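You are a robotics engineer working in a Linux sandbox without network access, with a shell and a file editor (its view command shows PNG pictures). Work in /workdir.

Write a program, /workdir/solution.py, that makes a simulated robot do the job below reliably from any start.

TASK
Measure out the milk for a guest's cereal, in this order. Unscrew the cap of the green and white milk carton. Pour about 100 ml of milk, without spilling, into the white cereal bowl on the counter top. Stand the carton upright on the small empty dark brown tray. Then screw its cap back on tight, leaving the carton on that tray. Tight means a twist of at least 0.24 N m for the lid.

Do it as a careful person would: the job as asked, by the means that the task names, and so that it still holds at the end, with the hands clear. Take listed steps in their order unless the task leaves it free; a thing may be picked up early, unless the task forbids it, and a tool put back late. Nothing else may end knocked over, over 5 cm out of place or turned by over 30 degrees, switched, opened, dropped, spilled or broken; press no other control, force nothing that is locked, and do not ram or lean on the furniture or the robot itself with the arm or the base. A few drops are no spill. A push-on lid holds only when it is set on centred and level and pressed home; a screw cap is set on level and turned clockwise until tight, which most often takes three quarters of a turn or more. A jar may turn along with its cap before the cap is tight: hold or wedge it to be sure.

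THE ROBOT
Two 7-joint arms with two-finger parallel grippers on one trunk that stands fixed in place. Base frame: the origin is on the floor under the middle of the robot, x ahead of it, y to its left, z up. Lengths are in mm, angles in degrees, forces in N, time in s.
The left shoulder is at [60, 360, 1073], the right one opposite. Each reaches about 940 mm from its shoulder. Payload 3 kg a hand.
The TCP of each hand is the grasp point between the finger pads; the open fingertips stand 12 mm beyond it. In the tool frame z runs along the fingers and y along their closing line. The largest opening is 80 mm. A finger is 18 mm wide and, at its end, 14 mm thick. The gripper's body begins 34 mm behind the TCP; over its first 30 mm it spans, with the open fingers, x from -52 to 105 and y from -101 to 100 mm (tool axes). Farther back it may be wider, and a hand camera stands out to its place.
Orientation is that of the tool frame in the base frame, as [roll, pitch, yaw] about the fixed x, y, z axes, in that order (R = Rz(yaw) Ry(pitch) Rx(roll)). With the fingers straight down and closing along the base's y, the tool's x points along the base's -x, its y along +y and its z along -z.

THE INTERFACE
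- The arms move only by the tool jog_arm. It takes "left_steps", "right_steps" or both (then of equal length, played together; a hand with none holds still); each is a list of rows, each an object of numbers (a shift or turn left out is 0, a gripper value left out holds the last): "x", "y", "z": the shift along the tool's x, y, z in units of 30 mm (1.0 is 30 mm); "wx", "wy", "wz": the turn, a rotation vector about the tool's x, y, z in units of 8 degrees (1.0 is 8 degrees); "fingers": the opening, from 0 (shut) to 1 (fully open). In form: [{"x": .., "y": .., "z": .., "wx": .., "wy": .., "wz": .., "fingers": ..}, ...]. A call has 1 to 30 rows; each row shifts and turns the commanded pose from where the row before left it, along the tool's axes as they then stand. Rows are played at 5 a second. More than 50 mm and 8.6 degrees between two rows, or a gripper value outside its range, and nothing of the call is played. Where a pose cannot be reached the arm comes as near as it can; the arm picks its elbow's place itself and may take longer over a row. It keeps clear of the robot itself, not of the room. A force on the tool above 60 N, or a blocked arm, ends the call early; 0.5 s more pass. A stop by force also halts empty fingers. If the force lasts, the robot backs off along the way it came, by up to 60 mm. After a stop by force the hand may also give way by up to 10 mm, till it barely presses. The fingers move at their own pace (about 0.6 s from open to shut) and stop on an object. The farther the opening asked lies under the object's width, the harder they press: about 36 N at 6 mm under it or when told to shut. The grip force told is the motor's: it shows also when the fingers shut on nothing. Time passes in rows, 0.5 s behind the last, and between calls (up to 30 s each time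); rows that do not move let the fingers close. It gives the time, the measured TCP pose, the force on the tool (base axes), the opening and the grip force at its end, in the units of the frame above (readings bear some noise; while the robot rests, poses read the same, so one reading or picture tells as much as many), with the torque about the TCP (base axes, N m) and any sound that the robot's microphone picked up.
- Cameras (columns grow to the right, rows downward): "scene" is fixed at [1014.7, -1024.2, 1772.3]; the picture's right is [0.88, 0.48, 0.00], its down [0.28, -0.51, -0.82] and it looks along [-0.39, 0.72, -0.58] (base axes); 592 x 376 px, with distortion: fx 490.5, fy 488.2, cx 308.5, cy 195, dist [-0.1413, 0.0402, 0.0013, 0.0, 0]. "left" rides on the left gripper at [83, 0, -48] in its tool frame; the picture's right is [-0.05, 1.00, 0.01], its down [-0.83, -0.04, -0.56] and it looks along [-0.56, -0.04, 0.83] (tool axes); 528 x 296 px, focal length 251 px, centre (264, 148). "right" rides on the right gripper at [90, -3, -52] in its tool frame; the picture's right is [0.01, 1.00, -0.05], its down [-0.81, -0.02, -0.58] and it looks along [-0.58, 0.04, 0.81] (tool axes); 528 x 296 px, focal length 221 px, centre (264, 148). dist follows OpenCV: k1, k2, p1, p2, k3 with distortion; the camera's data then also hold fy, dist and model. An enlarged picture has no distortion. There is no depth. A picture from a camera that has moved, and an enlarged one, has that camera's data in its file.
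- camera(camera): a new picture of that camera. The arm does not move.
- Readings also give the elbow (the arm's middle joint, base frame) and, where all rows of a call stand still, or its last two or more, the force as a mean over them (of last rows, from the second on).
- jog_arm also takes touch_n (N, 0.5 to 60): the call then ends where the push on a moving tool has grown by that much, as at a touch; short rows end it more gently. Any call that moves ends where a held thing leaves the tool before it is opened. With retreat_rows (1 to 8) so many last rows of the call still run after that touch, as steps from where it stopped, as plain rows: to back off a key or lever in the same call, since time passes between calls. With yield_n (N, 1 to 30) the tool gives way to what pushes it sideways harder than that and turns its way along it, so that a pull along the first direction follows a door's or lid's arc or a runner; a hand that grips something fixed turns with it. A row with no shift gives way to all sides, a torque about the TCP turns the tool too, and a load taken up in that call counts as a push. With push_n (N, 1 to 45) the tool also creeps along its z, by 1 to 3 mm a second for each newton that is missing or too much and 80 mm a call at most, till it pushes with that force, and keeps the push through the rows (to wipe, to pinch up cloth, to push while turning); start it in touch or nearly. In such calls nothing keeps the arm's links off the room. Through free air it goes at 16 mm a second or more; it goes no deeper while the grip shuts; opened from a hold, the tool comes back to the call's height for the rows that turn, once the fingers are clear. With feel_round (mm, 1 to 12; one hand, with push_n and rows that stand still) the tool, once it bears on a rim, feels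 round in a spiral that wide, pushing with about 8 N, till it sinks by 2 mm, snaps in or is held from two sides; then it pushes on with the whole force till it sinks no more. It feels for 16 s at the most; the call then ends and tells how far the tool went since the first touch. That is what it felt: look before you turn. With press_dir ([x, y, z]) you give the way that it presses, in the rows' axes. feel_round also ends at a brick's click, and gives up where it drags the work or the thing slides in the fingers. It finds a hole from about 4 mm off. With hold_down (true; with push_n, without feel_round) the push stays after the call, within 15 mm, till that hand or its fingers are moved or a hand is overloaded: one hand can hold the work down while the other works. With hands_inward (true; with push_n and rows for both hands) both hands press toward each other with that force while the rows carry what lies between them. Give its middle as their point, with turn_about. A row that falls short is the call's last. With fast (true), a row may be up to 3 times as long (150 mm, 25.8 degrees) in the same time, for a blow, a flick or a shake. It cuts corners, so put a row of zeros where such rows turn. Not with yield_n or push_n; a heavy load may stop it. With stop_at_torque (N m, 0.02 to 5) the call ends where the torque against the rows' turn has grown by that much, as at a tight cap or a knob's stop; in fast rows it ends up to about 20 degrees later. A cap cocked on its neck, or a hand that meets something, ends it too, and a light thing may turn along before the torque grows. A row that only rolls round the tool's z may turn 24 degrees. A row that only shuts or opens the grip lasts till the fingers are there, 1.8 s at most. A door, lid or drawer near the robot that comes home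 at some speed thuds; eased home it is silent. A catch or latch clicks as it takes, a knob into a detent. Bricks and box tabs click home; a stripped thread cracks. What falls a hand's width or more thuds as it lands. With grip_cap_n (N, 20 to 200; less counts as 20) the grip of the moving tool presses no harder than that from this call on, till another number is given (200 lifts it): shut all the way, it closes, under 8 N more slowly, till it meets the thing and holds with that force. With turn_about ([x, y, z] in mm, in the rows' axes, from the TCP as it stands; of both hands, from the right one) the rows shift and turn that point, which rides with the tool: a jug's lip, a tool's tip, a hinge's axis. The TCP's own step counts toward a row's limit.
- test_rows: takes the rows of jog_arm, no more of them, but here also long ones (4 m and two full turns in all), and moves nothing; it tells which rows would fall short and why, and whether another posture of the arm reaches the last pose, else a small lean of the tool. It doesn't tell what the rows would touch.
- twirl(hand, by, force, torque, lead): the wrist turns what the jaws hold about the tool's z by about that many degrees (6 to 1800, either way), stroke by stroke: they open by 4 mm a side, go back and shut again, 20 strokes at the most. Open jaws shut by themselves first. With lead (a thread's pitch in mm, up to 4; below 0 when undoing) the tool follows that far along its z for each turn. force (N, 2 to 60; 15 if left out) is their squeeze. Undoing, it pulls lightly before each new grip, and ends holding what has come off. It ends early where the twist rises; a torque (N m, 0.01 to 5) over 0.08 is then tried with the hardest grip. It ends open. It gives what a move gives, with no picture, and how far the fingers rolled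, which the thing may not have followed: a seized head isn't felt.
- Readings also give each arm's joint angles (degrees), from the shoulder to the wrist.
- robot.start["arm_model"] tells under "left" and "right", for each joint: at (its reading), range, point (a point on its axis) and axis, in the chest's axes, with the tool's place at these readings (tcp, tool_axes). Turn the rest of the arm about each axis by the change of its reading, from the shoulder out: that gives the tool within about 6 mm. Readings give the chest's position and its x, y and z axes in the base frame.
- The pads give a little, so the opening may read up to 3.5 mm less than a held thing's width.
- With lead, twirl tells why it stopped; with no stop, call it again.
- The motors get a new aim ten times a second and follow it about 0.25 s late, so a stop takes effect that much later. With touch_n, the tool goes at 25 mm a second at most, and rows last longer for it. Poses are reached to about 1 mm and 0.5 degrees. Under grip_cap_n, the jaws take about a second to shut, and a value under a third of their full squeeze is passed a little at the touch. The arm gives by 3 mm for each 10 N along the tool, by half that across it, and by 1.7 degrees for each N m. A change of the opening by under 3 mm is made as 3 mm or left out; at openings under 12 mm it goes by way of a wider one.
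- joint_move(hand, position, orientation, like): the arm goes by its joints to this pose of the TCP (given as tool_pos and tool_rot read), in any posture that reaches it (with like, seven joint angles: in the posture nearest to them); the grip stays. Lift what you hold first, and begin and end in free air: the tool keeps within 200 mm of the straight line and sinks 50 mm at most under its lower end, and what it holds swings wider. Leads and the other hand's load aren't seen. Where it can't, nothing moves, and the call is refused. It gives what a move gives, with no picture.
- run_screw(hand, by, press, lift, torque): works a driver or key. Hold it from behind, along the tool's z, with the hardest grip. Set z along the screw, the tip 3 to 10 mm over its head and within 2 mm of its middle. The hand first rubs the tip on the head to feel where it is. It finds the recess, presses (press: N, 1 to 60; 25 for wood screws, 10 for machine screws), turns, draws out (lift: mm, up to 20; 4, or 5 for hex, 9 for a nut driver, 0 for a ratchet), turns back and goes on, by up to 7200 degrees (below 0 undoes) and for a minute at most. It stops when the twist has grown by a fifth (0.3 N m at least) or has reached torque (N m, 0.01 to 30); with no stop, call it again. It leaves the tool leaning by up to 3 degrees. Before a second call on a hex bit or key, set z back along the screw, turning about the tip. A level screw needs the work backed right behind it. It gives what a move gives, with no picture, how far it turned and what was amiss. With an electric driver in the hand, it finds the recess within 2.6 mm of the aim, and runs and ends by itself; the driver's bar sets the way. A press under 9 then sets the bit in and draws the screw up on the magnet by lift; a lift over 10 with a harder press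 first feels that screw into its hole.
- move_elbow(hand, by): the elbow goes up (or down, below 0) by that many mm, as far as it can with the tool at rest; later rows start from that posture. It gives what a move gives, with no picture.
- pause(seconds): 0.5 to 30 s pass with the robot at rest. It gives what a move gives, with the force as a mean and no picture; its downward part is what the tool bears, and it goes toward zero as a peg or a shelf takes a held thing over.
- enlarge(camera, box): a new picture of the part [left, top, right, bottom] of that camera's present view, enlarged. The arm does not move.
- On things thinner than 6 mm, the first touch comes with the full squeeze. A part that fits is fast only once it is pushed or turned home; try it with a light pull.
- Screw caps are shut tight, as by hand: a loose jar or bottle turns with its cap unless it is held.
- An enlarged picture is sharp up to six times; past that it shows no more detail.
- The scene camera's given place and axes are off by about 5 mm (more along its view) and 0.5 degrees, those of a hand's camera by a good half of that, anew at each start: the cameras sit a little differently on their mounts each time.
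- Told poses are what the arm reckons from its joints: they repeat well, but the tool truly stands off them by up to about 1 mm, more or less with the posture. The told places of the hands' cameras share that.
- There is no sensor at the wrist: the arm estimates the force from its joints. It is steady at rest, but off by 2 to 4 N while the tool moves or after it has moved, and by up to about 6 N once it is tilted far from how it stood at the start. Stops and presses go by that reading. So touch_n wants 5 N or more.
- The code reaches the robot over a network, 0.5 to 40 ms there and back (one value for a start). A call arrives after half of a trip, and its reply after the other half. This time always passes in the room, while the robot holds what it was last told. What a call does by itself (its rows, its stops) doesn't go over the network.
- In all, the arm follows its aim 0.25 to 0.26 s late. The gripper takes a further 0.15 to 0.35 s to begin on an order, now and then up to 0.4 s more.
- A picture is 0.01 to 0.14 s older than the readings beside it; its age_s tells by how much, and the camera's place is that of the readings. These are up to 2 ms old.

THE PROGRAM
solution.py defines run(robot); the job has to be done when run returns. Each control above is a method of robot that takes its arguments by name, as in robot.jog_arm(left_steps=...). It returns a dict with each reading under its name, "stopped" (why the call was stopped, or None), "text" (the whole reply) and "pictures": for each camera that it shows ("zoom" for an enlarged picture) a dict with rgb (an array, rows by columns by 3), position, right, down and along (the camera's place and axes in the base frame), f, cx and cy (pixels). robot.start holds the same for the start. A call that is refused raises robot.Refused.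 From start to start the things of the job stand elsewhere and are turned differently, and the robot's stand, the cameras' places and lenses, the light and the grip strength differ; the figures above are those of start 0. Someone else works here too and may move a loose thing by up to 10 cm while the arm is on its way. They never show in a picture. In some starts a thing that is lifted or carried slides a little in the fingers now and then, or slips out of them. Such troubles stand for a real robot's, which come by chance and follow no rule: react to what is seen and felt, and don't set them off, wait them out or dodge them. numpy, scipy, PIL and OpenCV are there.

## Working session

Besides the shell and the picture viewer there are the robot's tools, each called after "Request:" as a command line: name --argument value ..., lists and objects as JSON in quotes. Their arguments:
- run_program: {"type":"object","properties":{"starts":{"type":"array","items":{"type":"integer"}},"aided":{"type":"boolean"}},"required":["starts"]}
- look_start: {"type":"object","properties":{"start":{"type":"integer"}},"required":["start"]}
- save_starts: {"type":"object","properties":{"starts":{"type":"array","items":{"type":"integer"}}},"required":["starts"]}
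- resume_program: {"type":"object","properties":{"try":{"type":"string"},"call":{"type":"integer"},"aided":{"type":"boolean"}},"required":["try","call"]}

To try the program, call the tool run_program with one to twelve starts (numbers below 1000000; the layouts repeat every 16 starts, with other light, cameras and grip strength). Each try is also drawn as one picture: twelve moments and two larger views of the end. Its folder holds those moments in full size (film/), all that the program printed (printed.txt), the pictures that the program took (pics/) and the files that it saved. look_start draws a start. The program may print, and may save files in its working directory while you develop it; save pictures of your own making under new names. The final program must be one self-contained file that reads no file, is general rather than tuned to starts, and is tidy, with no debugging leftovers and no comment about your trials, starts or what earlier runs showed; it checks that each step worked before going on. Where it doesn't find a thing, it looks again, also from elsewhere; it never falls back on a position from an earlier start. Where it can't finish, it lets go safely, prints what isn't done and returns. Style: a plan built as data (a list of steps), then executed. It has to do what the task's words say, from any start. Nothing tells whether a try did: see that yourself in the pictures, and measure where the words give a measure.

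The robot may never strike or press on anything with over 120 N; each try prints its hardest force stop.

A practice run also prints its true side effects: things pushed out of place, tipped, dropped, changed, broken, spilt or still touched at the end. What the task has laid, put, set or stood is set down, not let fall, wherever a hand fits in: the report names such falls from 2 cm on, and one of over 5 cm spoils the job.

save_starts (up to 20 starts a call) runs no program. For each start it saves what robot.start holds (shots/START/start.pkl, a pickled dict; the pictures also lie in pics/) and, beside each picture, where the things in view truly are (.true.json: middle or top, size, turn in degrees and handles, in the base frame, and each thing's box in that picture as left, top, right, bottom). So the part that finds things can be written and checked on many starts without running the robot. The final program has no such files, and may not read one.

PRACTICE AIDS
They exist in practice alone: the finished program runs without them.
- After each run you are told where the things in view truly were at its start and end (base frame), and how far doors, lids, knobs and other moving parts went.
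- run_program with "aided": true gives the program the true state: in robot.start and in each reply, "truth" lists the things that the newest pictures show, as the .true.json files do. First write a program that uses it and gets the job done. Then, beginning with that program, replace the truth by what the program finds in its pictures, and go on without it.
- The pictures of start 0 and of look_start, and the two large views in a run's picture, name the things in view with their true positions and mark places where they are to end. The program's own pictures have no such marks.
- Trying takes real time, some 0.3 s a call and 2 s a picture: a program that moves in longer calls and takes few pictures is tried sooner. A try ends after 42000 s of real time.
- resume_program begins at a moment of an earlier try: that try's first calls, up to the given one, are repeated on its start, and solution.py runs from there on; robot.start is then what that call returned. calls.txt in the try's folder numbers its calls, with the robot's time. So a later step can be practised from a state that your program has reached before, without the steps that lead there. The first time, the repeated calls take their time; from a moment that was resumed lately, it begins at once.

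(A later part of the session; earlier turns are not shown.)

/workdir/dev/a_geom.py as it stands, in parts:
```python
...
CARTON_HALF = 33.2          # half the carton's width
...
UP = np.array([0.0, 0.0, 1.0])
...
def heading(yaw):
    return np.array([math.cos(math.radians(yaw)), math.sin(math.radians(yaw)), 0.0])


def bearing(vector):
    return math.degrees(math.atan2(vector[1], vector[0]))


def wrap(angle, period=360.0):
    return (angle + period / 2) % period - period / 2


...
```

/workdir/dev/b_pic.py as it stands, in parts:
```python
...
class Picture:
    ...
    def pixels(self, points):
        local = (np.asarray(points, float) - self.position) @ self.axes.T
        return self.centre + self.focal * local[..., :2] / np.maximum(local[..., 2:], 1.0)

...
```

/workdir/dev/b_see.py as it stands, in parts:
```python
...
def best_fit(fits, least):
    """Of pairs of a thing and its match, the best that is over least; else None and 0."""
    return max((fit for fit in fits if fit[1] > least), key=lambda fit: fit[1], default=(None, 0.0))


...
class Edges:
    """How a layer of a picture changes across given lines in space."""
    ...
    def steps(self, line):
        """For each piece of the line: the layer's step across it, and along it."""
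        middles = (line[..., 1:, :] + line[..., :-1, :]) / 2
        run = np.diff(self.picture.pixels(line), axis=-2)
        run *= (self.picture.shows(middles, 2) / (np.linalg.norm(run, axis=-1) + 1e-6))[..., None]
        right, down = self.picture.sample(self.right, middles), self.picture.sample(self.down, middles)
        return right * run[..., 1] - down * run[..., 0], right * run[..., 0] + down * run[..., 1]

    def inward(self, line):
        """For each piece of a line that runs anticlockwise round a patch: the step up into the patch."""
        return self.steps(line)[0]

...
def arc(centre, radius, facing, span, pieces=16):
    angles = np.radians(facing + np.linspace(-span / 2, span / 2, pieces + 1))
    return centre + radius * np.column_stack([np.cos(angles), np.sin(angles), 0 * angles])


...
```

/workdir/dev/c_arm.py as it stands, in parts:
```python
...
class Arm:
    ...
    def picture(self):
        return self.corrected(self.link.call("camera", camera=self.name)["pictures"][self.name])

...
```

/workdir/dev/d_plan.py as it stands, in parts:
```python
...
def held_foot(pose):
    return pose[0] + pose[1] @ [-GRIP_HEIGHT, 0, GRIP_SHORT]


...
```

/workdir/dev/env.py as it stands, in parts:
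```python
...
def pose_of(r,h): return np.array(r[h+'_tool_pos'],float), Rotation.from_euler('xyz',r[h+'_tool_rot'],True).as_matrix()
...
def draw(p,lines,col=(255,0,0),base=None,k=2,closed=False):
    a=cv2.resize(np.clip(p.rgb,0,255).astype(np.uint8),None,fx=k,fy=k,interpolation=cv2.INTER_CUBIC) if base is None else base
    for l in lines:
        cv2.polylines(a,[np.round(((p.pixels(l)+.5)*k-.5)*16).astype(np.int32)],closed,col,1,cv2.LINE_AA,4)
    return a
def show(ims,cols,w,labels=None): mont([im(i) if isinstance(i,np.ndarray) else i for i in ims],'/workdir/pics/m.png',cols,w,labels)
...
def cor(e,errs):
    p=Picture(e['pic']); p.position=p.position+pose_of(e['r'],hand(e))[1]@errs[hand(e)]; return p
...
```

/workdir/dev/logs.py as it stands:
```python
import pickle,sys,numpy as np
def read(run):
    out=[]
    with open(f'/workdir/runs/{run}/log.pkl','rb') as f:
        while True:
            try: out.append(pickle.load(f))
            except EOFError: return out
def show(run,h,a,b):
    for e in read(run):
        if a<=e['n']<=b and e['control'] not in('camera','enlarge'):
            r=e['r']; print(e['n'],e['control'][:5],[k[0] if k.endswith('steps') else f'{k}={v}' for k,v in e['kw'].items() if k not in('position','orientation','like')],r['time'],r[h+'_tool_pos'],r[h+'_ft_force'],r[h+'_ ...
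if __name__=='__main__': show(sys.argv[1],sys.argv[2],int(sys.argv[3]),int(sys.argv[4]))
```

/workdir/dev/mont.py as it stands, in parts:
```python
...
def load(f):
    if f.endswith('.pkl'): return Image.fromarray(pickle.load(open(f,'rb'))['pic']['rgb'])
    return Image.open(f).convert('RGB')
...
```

View /workdir/pics/m.png

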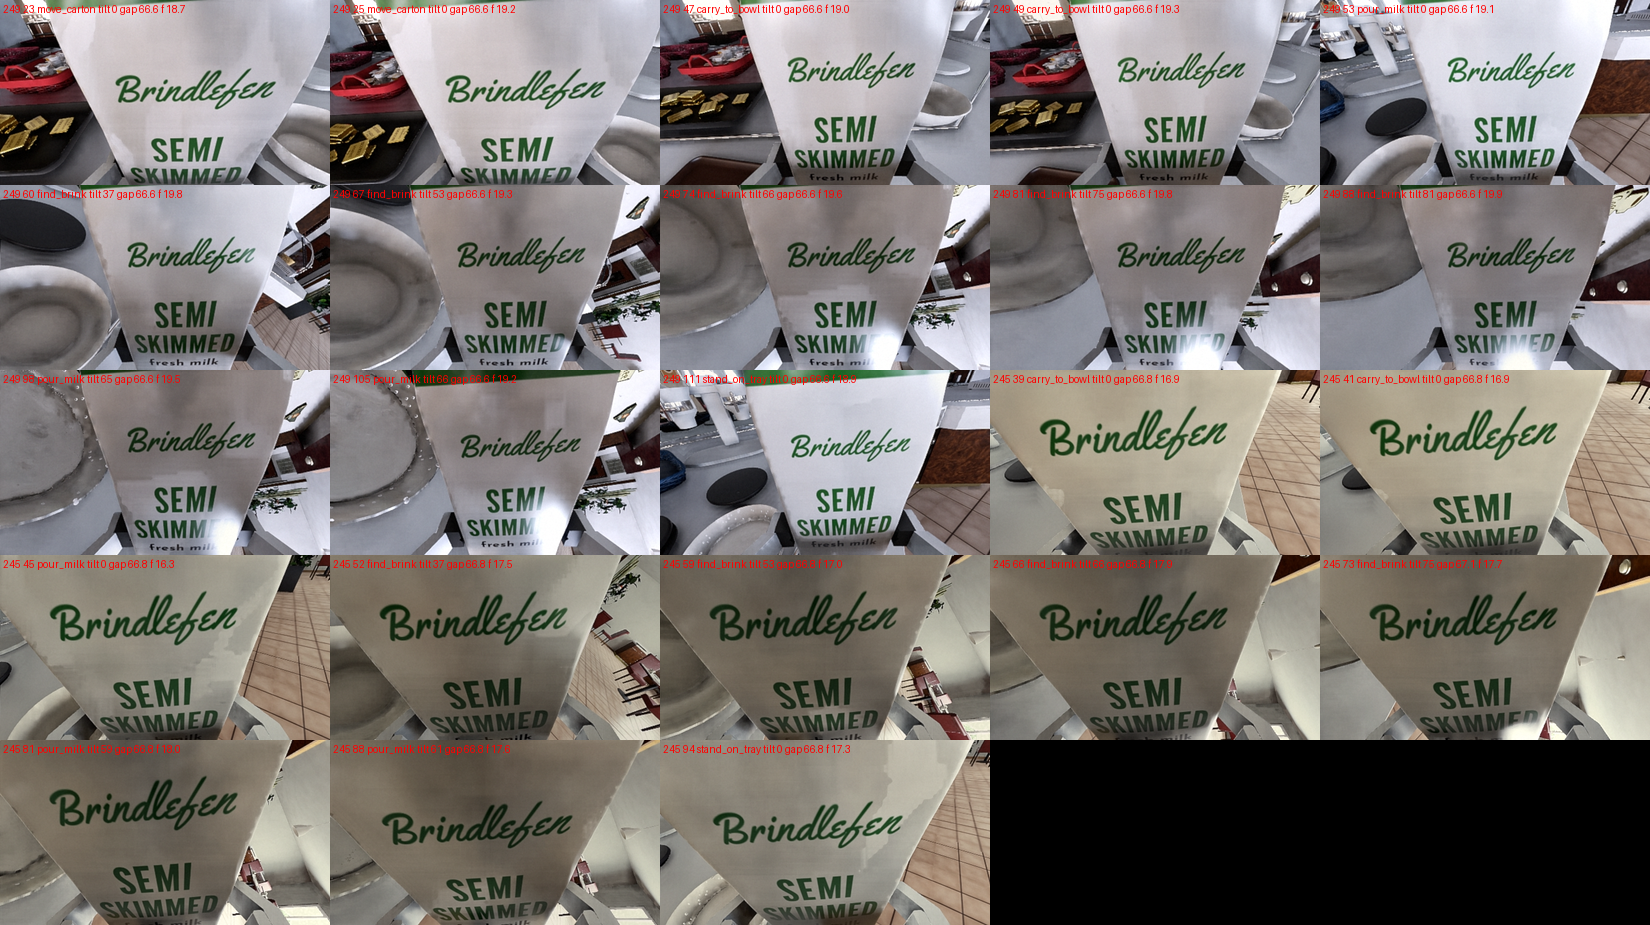

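```bash
cd /workdir; cat > dev/t_slide.py <<'E'
exec(open('/workdir/dev/env.py').read())
import glob
if 'find_slide' not in globals():
  def find_slide(picture, foot, yaw):
    edges = Edges(picture, np.log(picture.rgb[..., 1] + 12), foot, 1.5)

    def match(slide):
        corners = sorted(arc(foot + slide * heading(yaw), math.sqrt(2) * CARTON_HALF, yaw, 270, 3),
                         key=lambda corner: wrap(bearing(corner - picture.position) - bearing(foot - picture.position)))
        rise = np.linspace(5, 50, 16)[:, None] * UP
        return np.tanh(edges.inward(np.array([corners[0] + rise, corners[-1] + rise[::-1]]))).mean()
    global PROF
    PROF=[match(s) for s in range(-12,41,4)]
    return best_fit([(slide, match(slide)) for slide in range(-12, 41)], 0.0)
for d in sorted(glob.glob('runs/018_start*')+glob.glob('runs/02*_start*')):
    if not os.path.exists(d+'/log.pkl'): continue
    run=os.path.basename(d); L=read(run); st=pickle.load(open(d+'/state_stand_on_tray.pkl','rb')); s2=pickle.load(open(d+'/state_screw_cap_on.pkl','rb'))
    sag=[float(l.split()[2]) for l in open(d+'/notes.txt') if 'find_sag' in l][-1]
    es=[e for e in L if e['control']=='enlarge' and e['tag']=='stand_on_tray']
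    e=es[-2]; p=cor(e,st['lens']); pos,rot=pose_of(e['r'],'right'); foot=held_foot((pos,rot))-sag*UP
    off=s2['carton'][0]-foot
    r=find_slide(p,foot,bearing(rot[:,2]))
    print(run[-3:],'true %.1f'%(off@rot[:,2]),r if np.isscalar(r) else (r[0],round(r[1],2)),*([(100*np.array(PROF)).astype(int)] if 'PROF' in globals() else []))
E
python3 dev/t_slide.py
```

```text
208 true 1.1 (1, np.float64(0.88)) [-30 -11   1  85   2 -12 -22   0  -7 -12 -11  -4  -2   0]
209 true 3.6 (0, np.float64(0.19)) [  0   6   9  18   7  -3  -3  -7 -14 -13  -1   5  -6  -3]
210 true 5.4 (8, np.float64(0.19)) [  0  -6   1   0   5  18 -22 -13 -18  -6   1   6  12  -8]
211 true 4.1 (2, np.float64(0.47)) [-36 -27  -2  40  38  17  13  14  26  28  12  10  19  21]
212 true 1.0 (3, np.float64(0.78)) [-32 -15  11  26  60  -3   0   0  -1  -5  -4 -19 -12   9]
213 true 4.1 (2, np.float64(0.06)) [  3   2   5   0   3   1 -25 -14  -1   0   3   3  -5  -1]
214 true 4.0 (4, np.float64(0.9)) [-21   8   1  22  90 -41  14   4 -23 -13  -1   0  -1  -5]
215 true 0.0 (1, np.float64(0.88)) [-37  -3   8  75  -1 -30 -19  34 -23 -13  -6  -2  -3   0]
216 true 1.4 (1, np.float64(0.83)) [-32   5  -3  66 -33 -26  33 -16 -15  -6  -2   3   2   7]
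217 true 14.0 (15, np.float64(0.28)) [  0  -1  -5  -3   2  -3  -9  26   2 -18  -9 -11  -8   6]
218 true 3.9 (4, np.float64(0.88)) [-24 -17  -7  17  87  -1 -30   0 -15 -18  -2   0   2  -8]
219 true 3.6 (5, np.float64(0.54)) [ -3 -46 -10   0  37  45  12 -14  -9  -4 -10  -2   0   0]
220 true 6.5 (2, np.float64(0.65)) [-41 -11   2  46  31  18  12 -13  -7 -11   0   1   1   3]
221 true 3.7 (-12, np.float64(0.07)) [  6  -4   3 -26   5  -3 -10 -22  -5  -3   0   0  -3   4]
222 true 1.3 (7, np.float64(0.13)) [  5   6   5 -13   9  12  -7  -5  -4   1  -2   0   3  11]
223 true 10.0 (6, np.float64(0.36)) [ -7   1   2 -24  28  24 -23 -16  -3   0   2   4   0   2]
226 true 11.0 (9, np.float64(0.3)) [  0 -14 -27   9   3  27   7 -13  -4  -3  -2  -5   0   4]
227 true 4.5 (4, np.float64(0.54)) [ 1  3 16 46 54 33 17 16 30 40 41 34 29 34]
228 true 5.0 (11, np.float64(0.73)) [  0   3  -3  -7   3  25  47  -1  -1   0  -1  -1 -22 -21]
231 true 5.0 (6, np.float64(0.84)) [-25 -13  10   7  54  39 -22  22  -9 -13  -5  -1   0  -3]
242 true 2.9 (3, np.float64(0.6)) [ -5   0 -29  22  46 -36   0  10 -13  -6  -3 -10   0   2]
243 true 4.8 (0, np.float64(0.48)) [-2  2 28 47 36 10 15 18 33 40 39 36 28 31]
244 true -0.5 (-1, np.float64(0.46)) [ -1  -2  10  44  10  -2  -1   0   0   0   0  -3 -29 -13]
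245 true 13.5 (12, np.float64(0.29)) [ -9 -44  -8   0  -1   8  28  -8  -6  -6  -8   0   0   1]
247 true 3.1 (1, np.float64(0.86)) [-31 -14  -1  67   4 -19 -35  34 -17 -15  -7  -2  -3   0]
248 true 2.1 (4, np.float64(0.42)) [-13 -19 -11  10  41 -29   0  12 -12  -9  -3  -2   0   1]
249 true 25.8 (26, np.float64(0.45)) [ -4  -1  10  -3   2 -25 -31   4   4  26  38  -5 -15 -10]
250 true 3.7 (3, np.float64(0.85)) [ -4 -11 -22   8  82  -1  -2 -13 -36   3  -7  -5  -4 -10]
251 true 1.8 (-1, np.float64(0.91)) [ -9   1  38  83 -21 -35  17   3 -21  -7   0  -2   4   3]
253 true 2.9 (-4, np.float64(0.1)) [  3  -5  10   0 -10  -8 -14 -17  -7  -4  -2   2   1  -1]
254 true 2.5 (-1, np.float64(0.42)) [  1   3  -4  37 -18  -9   0  -8  -1   1   2  -6   0   6]
255 true -0.3 (-3, np.float64(0.28)) [  8   1  24 -12  -9  -8  -6 -18  -5   3   3   4  -1   0]
```

```bash
cd /workdir; cat > /tmp/h4.py <<'E'
exec(open('/workdir/dev/env.py').read())
import glob
ims=[];labs=[]
for s in (209,210,213,221,222,253,228,255,243,245,249,220):
    d=glob.glob(f'runs/0*_start{s}')[-1]; run=os.path.basename(d); L=read(run); st=pickle.load(open(d+'/state_stand_on_tray.pkl','rb'))
    sag=[float(l.split()[2]) for l in open(d+'/notes.txt') if 'find_sag' in l][-1]
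    e=[e for e in L if e['control']=='enlarge' and e['tag']=='stand_on_tray'][-2]; p=cor(e,st['lens']); pos,rot=pose_of(e['r'],'right'); foot=held_foot((pos,rot))-sag*UP
    cs=arc(foot,math.sqrt(2)*CARTON_HALF,bearing(rot[:,2]),270,3)
    a=draw(p,[np.array([c,c+50*UP]) for c in cs]); u,v=(p.pixels(foot)*2).astype(int); ims.append(a[v-200:v+200,u-200:u+200]); labs.append(str(s))
show(ims,4,400,labs)
E
python3 /tmp/h4.py
```

```text
(no output)
```

View /workdir/pics/m.png

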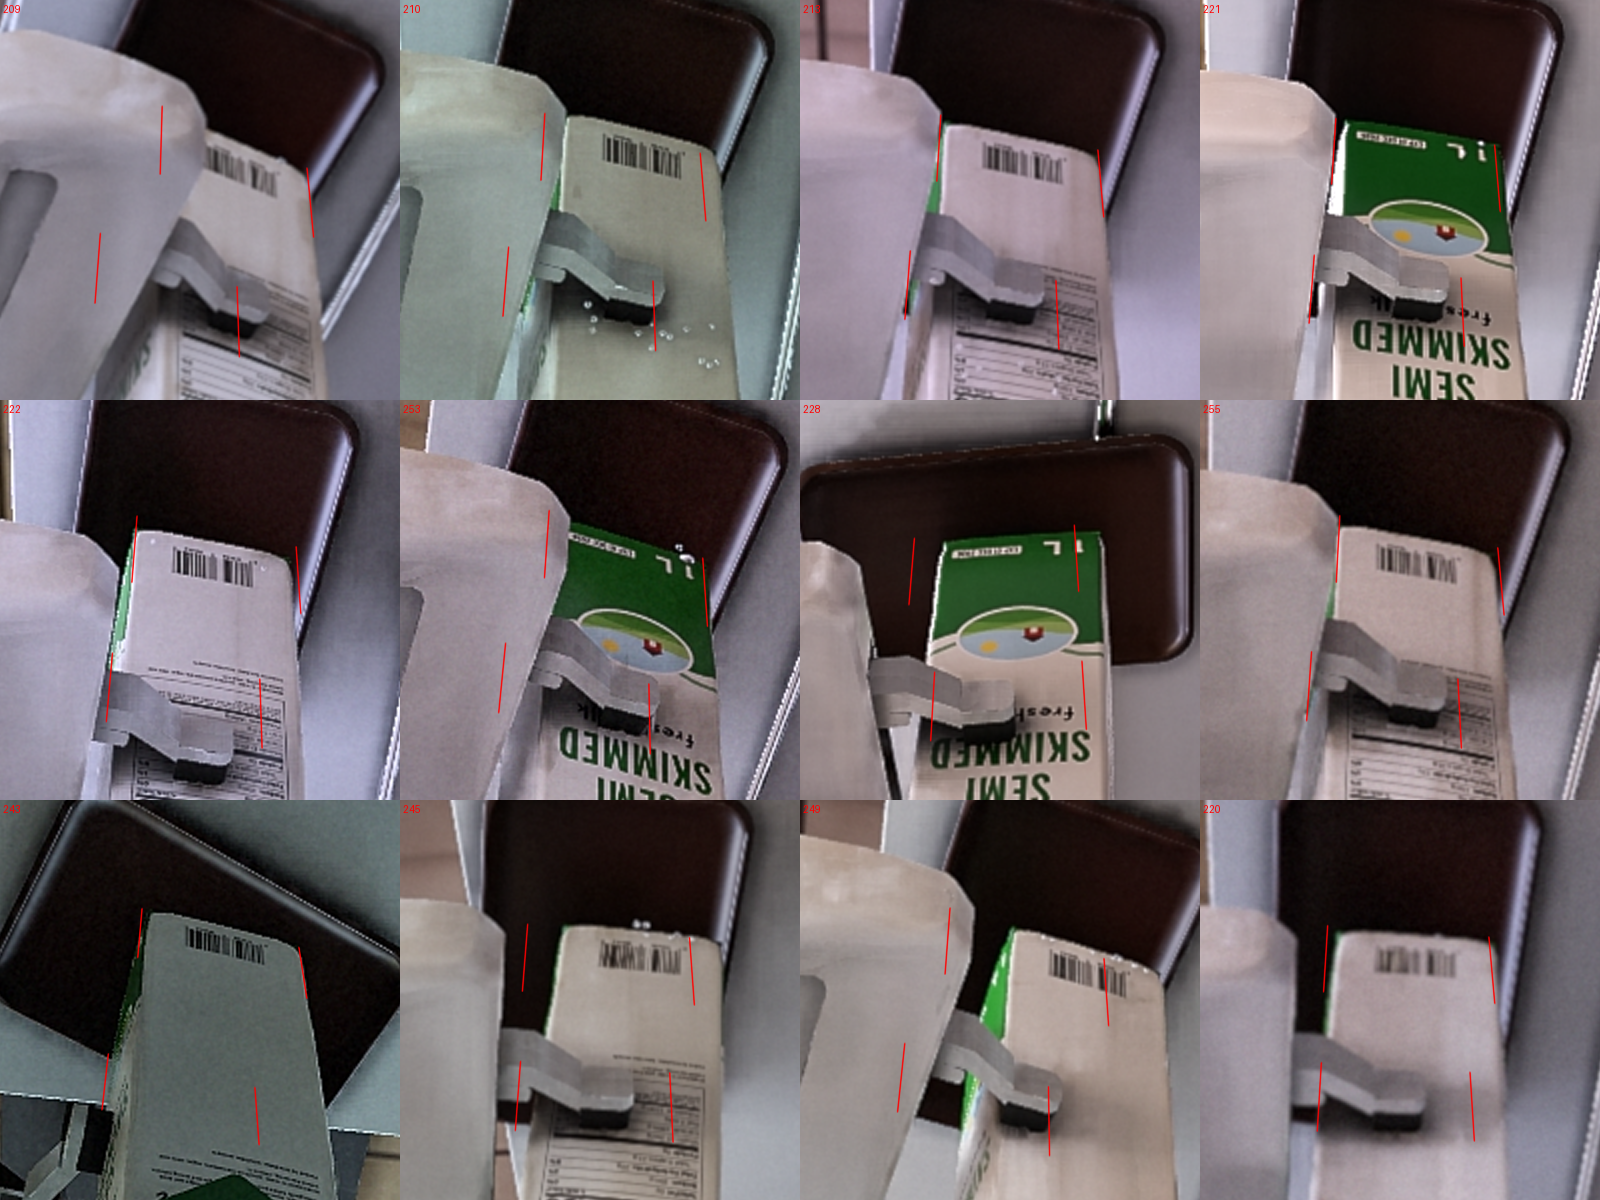

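```bash
cd /workdir; python3 - <<'E'
s=open('dev/t_slide.py').read()
a=s.index("  def find_slide"); b=s.index("for d in sorted")
s=s[:a]+'''  def find_slide(picture, foot, yaw):
    def match(slide):
        corners = sorted(arc(foot + slide * heading(yaw), math.sqrt(2) * CARTON_HALF, yaw, 270, 3),
                         key=lambda corner: wrap(bearing(corner - picture.position) - bearing(foot - picture.position)))
        rise = np.linspace(8, 50, 16)[:, None] * UP
        across, along = edges.steps(np.array([corners[0] + rise, corners[-1] + rise[::-1]]))
        return np.maximum(across - np.abs(along), 0).mean() - 0.002 * slide

    green = np.log(picture.rgb[..., 1] + 12)
    edges = Edges(picture, np.clip(green - np.percentile(green, 5), 0, 1.2), foot, 1.5)
    global PROF
    PROF=[match(s) for s in range(0,36,3)]
    return best_fit([(slide, match(slide)) for slide in range(0, 36)], -1)
'''+s[b:]
open('dev/t_slide.py','w').write(s)
E
python3 dev/t_slide.py | sed 's/np.float64//'
```

```text
208 true 1.1 (1, (0.74)) [72 22 -1 -1 -2 -2  9 -4 -4 -5 -5 -6]
209 true 3.6 (0, (0.01)) [ 1  0 -1 -1 -2 -3 -3 -4 -4 -5 -6 -5]
210 true 5.4 (8, (0.02)) [ 0  0  0  0 -2 -3 -3 -4 -4 -5 -6 -6]
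211 true 4.1 (1, (0.47)) [42 34  8  9 14 17 16 12  9  7  5  5]
212 true 1.0 (3, (0.75)) [20 74 13 -1 -2 -2 -3 -4 -4 -5 -6 -6]
213 true 4.1 (2, (0.05)) [ 2  4  1  0 -2 -3 -3 -4 -4 -5 -6 -6]
214 true 4.0 (3, (0.65)) [13 64  3 -1  4 11 -3 -4 -4 -5 -6 -6]
215 true 0.0 (1, (0.74)) [60 30 -1 -1 -2 17 -3 -4 -4 -5 -6 -6]
216 true 1.4 (1, (0.71)) [60 15 -1  1 11 -2 -3 -4 -4 -5 -6 -6]
217 true 14.0 (16, (0.13)) [ 0  0 -1 -1 -2 10  2 -4 -4 -5 -6 -6]
218 true 3.9 (4, (0.62)) [ 4 46 33 -1 -2 -2  4 -4 -4 -5 -5 -6]
219 true 3.6 (6, (0.35)) [ 0  3 35 13  2 -3 -3 -4 -4 -5 -6 -6]
220 true 6.5 (2, (0.41)) [21 31  0  2  1 -3 -3 -4 -4 -5 -6 -6]
221 true 3.7 (4, (0.15)) [ 5 12  4  3  0 -3 -3 -4 -4 -4 -5 -6]
222 true 1.3 (3, (0.06)) [ 0  5  5  2 -2 -3 -3 -4 -4 -5 -6 -6]
223 true 10.0 (8, (0.09)) [ 0  2  6  5 -2 -3 -3 -4 -4 -5 -6 -6]
226 true 11.0 (9, (0.08)) [ 0  0  0  7  2 -2 -3 -4 -4 -5 -6 -6]
227 true 4.5 (3, (0.46)) [29 45 31 11  9 14 20 26 32 35 36 35]
228 true 5.0 (11, (0.66)) [ 0  0  3 40 53 -1 -3 -4 -4 -5 -6 -6]
231 true 5.0 (6, (0.47)) [ 3 13 47  1 -2 -2  5 -4 -4 -5 -6 -6]
242 true 2.9 (3, (0.27)) [ 1 27 -1  0  1  2 -2 -4 -4 -5 -6 -6]
243 true 4.8 (1, (0.47)) [46 35  8  5 10 16 21 26 31 31 30 28]
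244 true -0.5 (0, (0.42)) [42  1 -1 -1 -2 -2 -3 -4 -4 -5 -5 -6]
245 true 13.5 (12, (0.06)) [ 0  0 -1  0  6  0 -3 -4 -4 -5 -6 -6]
247 true 3.1 (1, (0.69)) [46 32 -1 -1 -2  3  4 -4 -4 -5 -6 -6]
248 true 2.1 (4, (0.22)) [ 1 22 -1 -1  3  3 -1 -4 -4 -5 -6 -6]
249 true 25.8 (27, (0.21)) [ 0  0 -1 -1 -2 -3 -3 -4  0 21  0 -6]
250 true 3.7 (3, (0.64)) [ 5 63 15 -1 -2 -3 -3 -4 -1 -3 -5 -6]
251 true 1.8 (0, (0.58)) [57  0 -1 -1  4  4 -3 -4 -4 -5 -6 -6]
253 true 2.9 (0, (0.05)) [ 5  1  0  1 -1 -2 -3 -4 -4 -5 -6 -6]
254 true 2.5 (0, (0.14)) [13  0  2  1  1 -3 -3 -4 -4 -5 -6 -6]
255 true -0.3 (2, (0.02)) [ 0  2  1  2 -2 -3 -3 -4 -4 -5 -6 -6]
```

```bash
cd /workdir; python3 - <<'E'
s=open('dev/t_slide.py').read()
a=s.index("  def find_slide"); b=s.index("for d in sorted")
s=s[:a]+'''  def find_slide(picture, foot, yaw):
    green = np.log(picture.rgb[..., 1] + 12)
    edges = Edges(picture, np.clip(green - np.percentile(green, 5), 0, 1.2), foot, 2.0)
    facing = yaw + math.copysign(90, wrap(bearing(picture.position - foot) - yaw))
    left, right = arc(foot, math.sqrt(2) * CARTON_HALF, facing, 90, 1)
    rise, slides = np.linspace(4, 40, 13)[:, None] * UP, np.arange(30.0)
    across, along = edges.steps(np.array([right + rise, left + rise[::-1]]) + slides[:, None, None, None] * heading(yaw))
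    m=(np.maximum(across - np.abs(along), 0).mean(axis=(1, 2)) - 0.003 * slides)
    global PROF
    PROF=m[::2]
    return slides[m.argmax()]
'''+s[b:]
open('dev/t_slide.py','w').write(s)
E
python3 dev/t_slide.py | sed 's/np.float64//'
```

```text
208 true 1.1 1.0 [65 68 27  0 -2 -2 -3 -4  0 15 -4 -6 -7 -7 -8]
209 true 3.6 0.0 [ 1  0  0 -1 -2 -3 -3 -4 -4 -5 -6 -6 -7 -7 -8]
210 true 5.4 8.0 [ 0  0  0  1  2  0 -3 -4 -4 -5 -6 -6 -7 -7 -8]
211 true 4.1 16.0 [ 0  0  1  5 11 16 21 26 29 27 23 18 14 12 11]
212 true 1.0 3.0 [27 63 59 21  0 -2 -3 -4 -4 -5 -5 -6 -7 -7 -8]
213 true 4.1 3.0 [ 0  1  2  1  1 -1 -3 -4 -4 -5 -6 -6 -7 -6 -8]
214 true 4.0 3.0 [25 63 64  8 -1 -2  2 16  1 -5 -6 -6 -7 -7 -8]
215 true 0.0 1.0 [68 64 11 -1 -2 -2 -3  9 11 -5 -6 -6 -7 -7 -8]
216 true 1.4 1.0 [66 53  8 -1 -2  2 12  3 -4 -5 -6 -6 -7 -7 -8]
217 true 14.0 0.0 [ 0  0 -1 -1 -2 -3 -3 -4 -4 -5 -6 -6 -7 -7 -8]
218 true 3.9 5.0 [ 7 25 53 51 18 -2 -3 -4 -3  8  5 -6 -7 -7 -8]
219 true 3.6 7.0 [ 0  0 13 37 30 11  3 -1 -4 -5 -6 -6 -7 -7 -8]
220 true 6.5 2.0 [24 41 24  4  1  2  0 -3 -4 -5 -6 -6 -7 -7 -8]
221 true 3.7 0.0 [ 5  1  4  1  4  2  0 -4 -4 -5 -6 -6 -7 -7 -8]
222 true 1.3 0.0 [14  2  4  5  4  2 -3 -4 -4 -5 -5 -5 -7 -7 -8]
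223 true 10.0 5.0 [ 0  5 32 33 15  2 -3 -4 -4 -5 -6 -6 -7 -7 -8]
226 true 11.0 9.0 [ 0  0  0 15 42 41 16  0 -4 -5 -6 -6 -7 -7 -8]
227 true 4.5 27.0 [ 0  0 -1  1  4  8 13 18 23 28 33 36 37 38 38]
228 true 5.0 11.0 [ 0  0  0  3 25 57 55 16 -3 -5 -6 -6 -7 -7 -8]
231 true 5.0 6.0 [ 3  8 22 35 25  0 -3 -4  0  8 -5 -6 -7 -7 -8]
242 true 2.9 3.0 [ 7 45 40  9 -1 -1  1  2  0 -3 -6 -6 -7 -7 -5]
243 true 4.8 23.0 [ 0  0  0  2  6 10 15 20 25 29 33 34 34 34 33]
244 true -0.5 0.0 [71 53 17  0 -2 -3 -3 -4 -4 -5 -6 -6 -7 -7 -8]
245 true 13.5 12.0 [ 0  0 -1 -1  2 24 45 28  3 -4 -5 -6 -7 -7 -8]
247 true 3.1 1.0 [65 56 14 -1 -2 -2 -3 -3  8  3 -6 -6 -7 -7 -8]
248 true 2.1 3.0 [29 68 56  5 -1 -2  0  1  3 -1 -5 -6 -7 -7 -8]
249 true 25.8 21.0 [ 0  0 -1 -1 -2 -3 -3 -4 -1  8 16 14  8  0 -7]
250 true 3.7 4.0 [ 8 43 60 46 23  0 -3 -4 -4 -5 -6 -6  0  6 -7]
251 true 1.8 0.0 [60 12  0 -1 -2 -2  1  6  0 -5 -6 -6 -7 -7 -8]
253 true 2.9 0.0 [ 2  0 -1  0  1  1  0 -3 -4 -5 -5 -6 -7 -7 -8]
254 true 2.5 0.0 [13  1  0  0  1  2  2 -1 -4 -5 -6 -6 -6 -7 -8]
255 true -0.3 8.0 [ 0  0  1  1  1  0 -2 -4 -4 -5 -6 -6 -6 -7 -8]
```

```bash
cd /workdir; python3 - <<'E'
s=open('dev/t_slide.py').read()
a=s.index("  def find_slide"); b=s.index("for d in sorted")
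s=s[:a]+'''  def find_slide(picture, foot, yaw):
    green, slides = np.log(picture.rgb[..., 1] + 12), np.arange(28.0)
    edges = Edges(picture, np.clip(green - np.percentile(green, 5), 0, 1.2), foot, 1.5)
    corners = sorted(arc(foot, math.sqrt(2) * CARTON_HALF, yaw, 270, 3),
                     key=lambda corner: corner @ heading(bearing(foot - picture.position) + 90))
    uprights = np.array([corner + np.linspace(4, 46, 15)[::way, None] * UP for corner, way in zip(corners, (1, 1, -1, -1))])
    across, along = edges.steps(uprights + slides[:, None, None, None] * heading(yaw))
    m=(np.maximum(across - 3 * np.abs(along), 0).mean(axis=2).sum(axis=1) - 0.004 * slides)
    global PROF
    PROF=m[::2]
    return slides[m.argmax()]
'''+s[b:]
open('dev/t_slide.py','w').write(s)
E
python3 dev/t_slide.py | sed 's/np.float64//'
```

```text
208 true 1.1 1.0 [135 121  22  -2  -3  -4  -4  -5   2  55  -6  -8  -3   3]
209 true 3.6 0.0 [ 0  0 -1 -2 -3 -4 -4 -5 -6 -7 -8 -8 -9 -9]
210 true 5.4 0.0 [  0   0  -1   0   0  -2  -4  -5  -6  -7  -8  -8  -9 -10]
211 true 4.1 1.0 [80 78 49 18 13 13 19 24 28 24 13  2 -3 -6]
212 true 1.0 3.0 [ 27  84  80  18  -3  -3  -4  -5  -6  -7  -8  -8  -9 -10]
213 true 4.1 2.0 [ 0  3  0 -2 -2 -3 -4 -5 -6 -7 -8 -8 -9 -9]
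214 true 4.0 3.0 [ 21  87  97   3  -2  -3   5  33  12  -7  -8  -8  -9 -10]
215 true 0.0 1.0 [ 86  93  31  12  -3  -4  -4  20  50  -7  -8  -8  -9 -10]
216 true 1.4 1.0 [ 84  65   3  -2  -2   4  18  17  -6  -7  -8  -8  -9 -10]
217 true 14.0 16.0 [  0   0  -1  -2  -3  -4  -4   0  20   3  -6  -8  -9 -10]
218 true 3.9 4.0 [  4  37 112  78  17  -3  -4  -5  -1  24  18  -5  -1  -7]
219 true 3.6 6.0 [ 16  45  28  51  30   1   0  -2  -6  -7  -8  -8  -9 -10]
220 true 6.5 2.0 [ 30  60  25   0  -1  -1  -1  -5  -6  -7  -8  -8  -9 -10]
221 true 3.7 4.0 [ 7  0 17  1  0 -3 -4 -5 -6 -7 -7 -8 -9 -9]
222 true 1.3 0.0 [  8   0   0  -2  -3  -2  -4  -5  -6  -7  -7  -8  -9 -10]
223 true 10.0 4.0 [  0   9  31  17   5  -2  -4  -5  -6  -6  -6  -8  -9 -10]
226 true 11.0 8.0 [  0   0  -1  14  44  31   4  -4  -6  -7  -8  -8  -9 -10]
227 true 4.5 2.0 [72 90 77 56 32 15 14 17 21 28 34 39 47 54]
228 true 5.0 11.0 [  0   0  -1   1  28  70  63   9  -5  -7  -8  -8  -9 -10]
231 true 5.0 6.0 [ 4  7 41 75 31 -2 -4 -5  6 36 -6 -8 -7 -7]
242 true 2.9 3.0 [  7  65  58   4  -2  -3  -3  -2  -6  -6  -8  -8  -9 -10]
243 true 4.8 0.0 [88 74 45 21 14 18 21 19 23 28 33 39 44 42]
244 true -0.5 0.0 [ 87  68  17  -2  -3  -4  -4  -5  -6  -7  -8  -8  -9 -10]
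245 true 13.5 12.0 [  0   0  -1   0  -2  30  55  18  -2  -7  -7  -8  -9 -10]
247 true 3.1 2.0 [ 89 101  57   1  -3  -4  -4  -1  37  10  -7  -8  -9 -10]
248 true 2.1 3.0 [ 27  91  64   1  -3  -3  -4  -4  -2  -6  -7  -8  -9 -10]
249 true 25.8 27.0 [ 0  0 -1 -2 -3 -4 -4 -5 -4 -3 -5 -7 -5 19]
250 true 3.7 3.0 [ 11  86 118  49  22  -2  -4  -5  -6  -7  -8  -6   8  28]
251 true 1.8 0.0 [ 85   6  -1  -2  -2  -2   3  11   0  -7  -8  -8  -9 -10]
253 true 2.9 0.0 [  1   0  -1  -2  -3  -2  -4  -5  -6  -7  -7  -8  -9 -10]
254 true 2.5 0.0 [ 15   3  -1  -2  -3  -3  -3  -4  -6  -7  -8  -8  -8 -10]
255 true -0.3 0.0 [  0   0  -1  -2  -3  -3  -4  -5  -6  -7  -8  -7  -8 -10]
```

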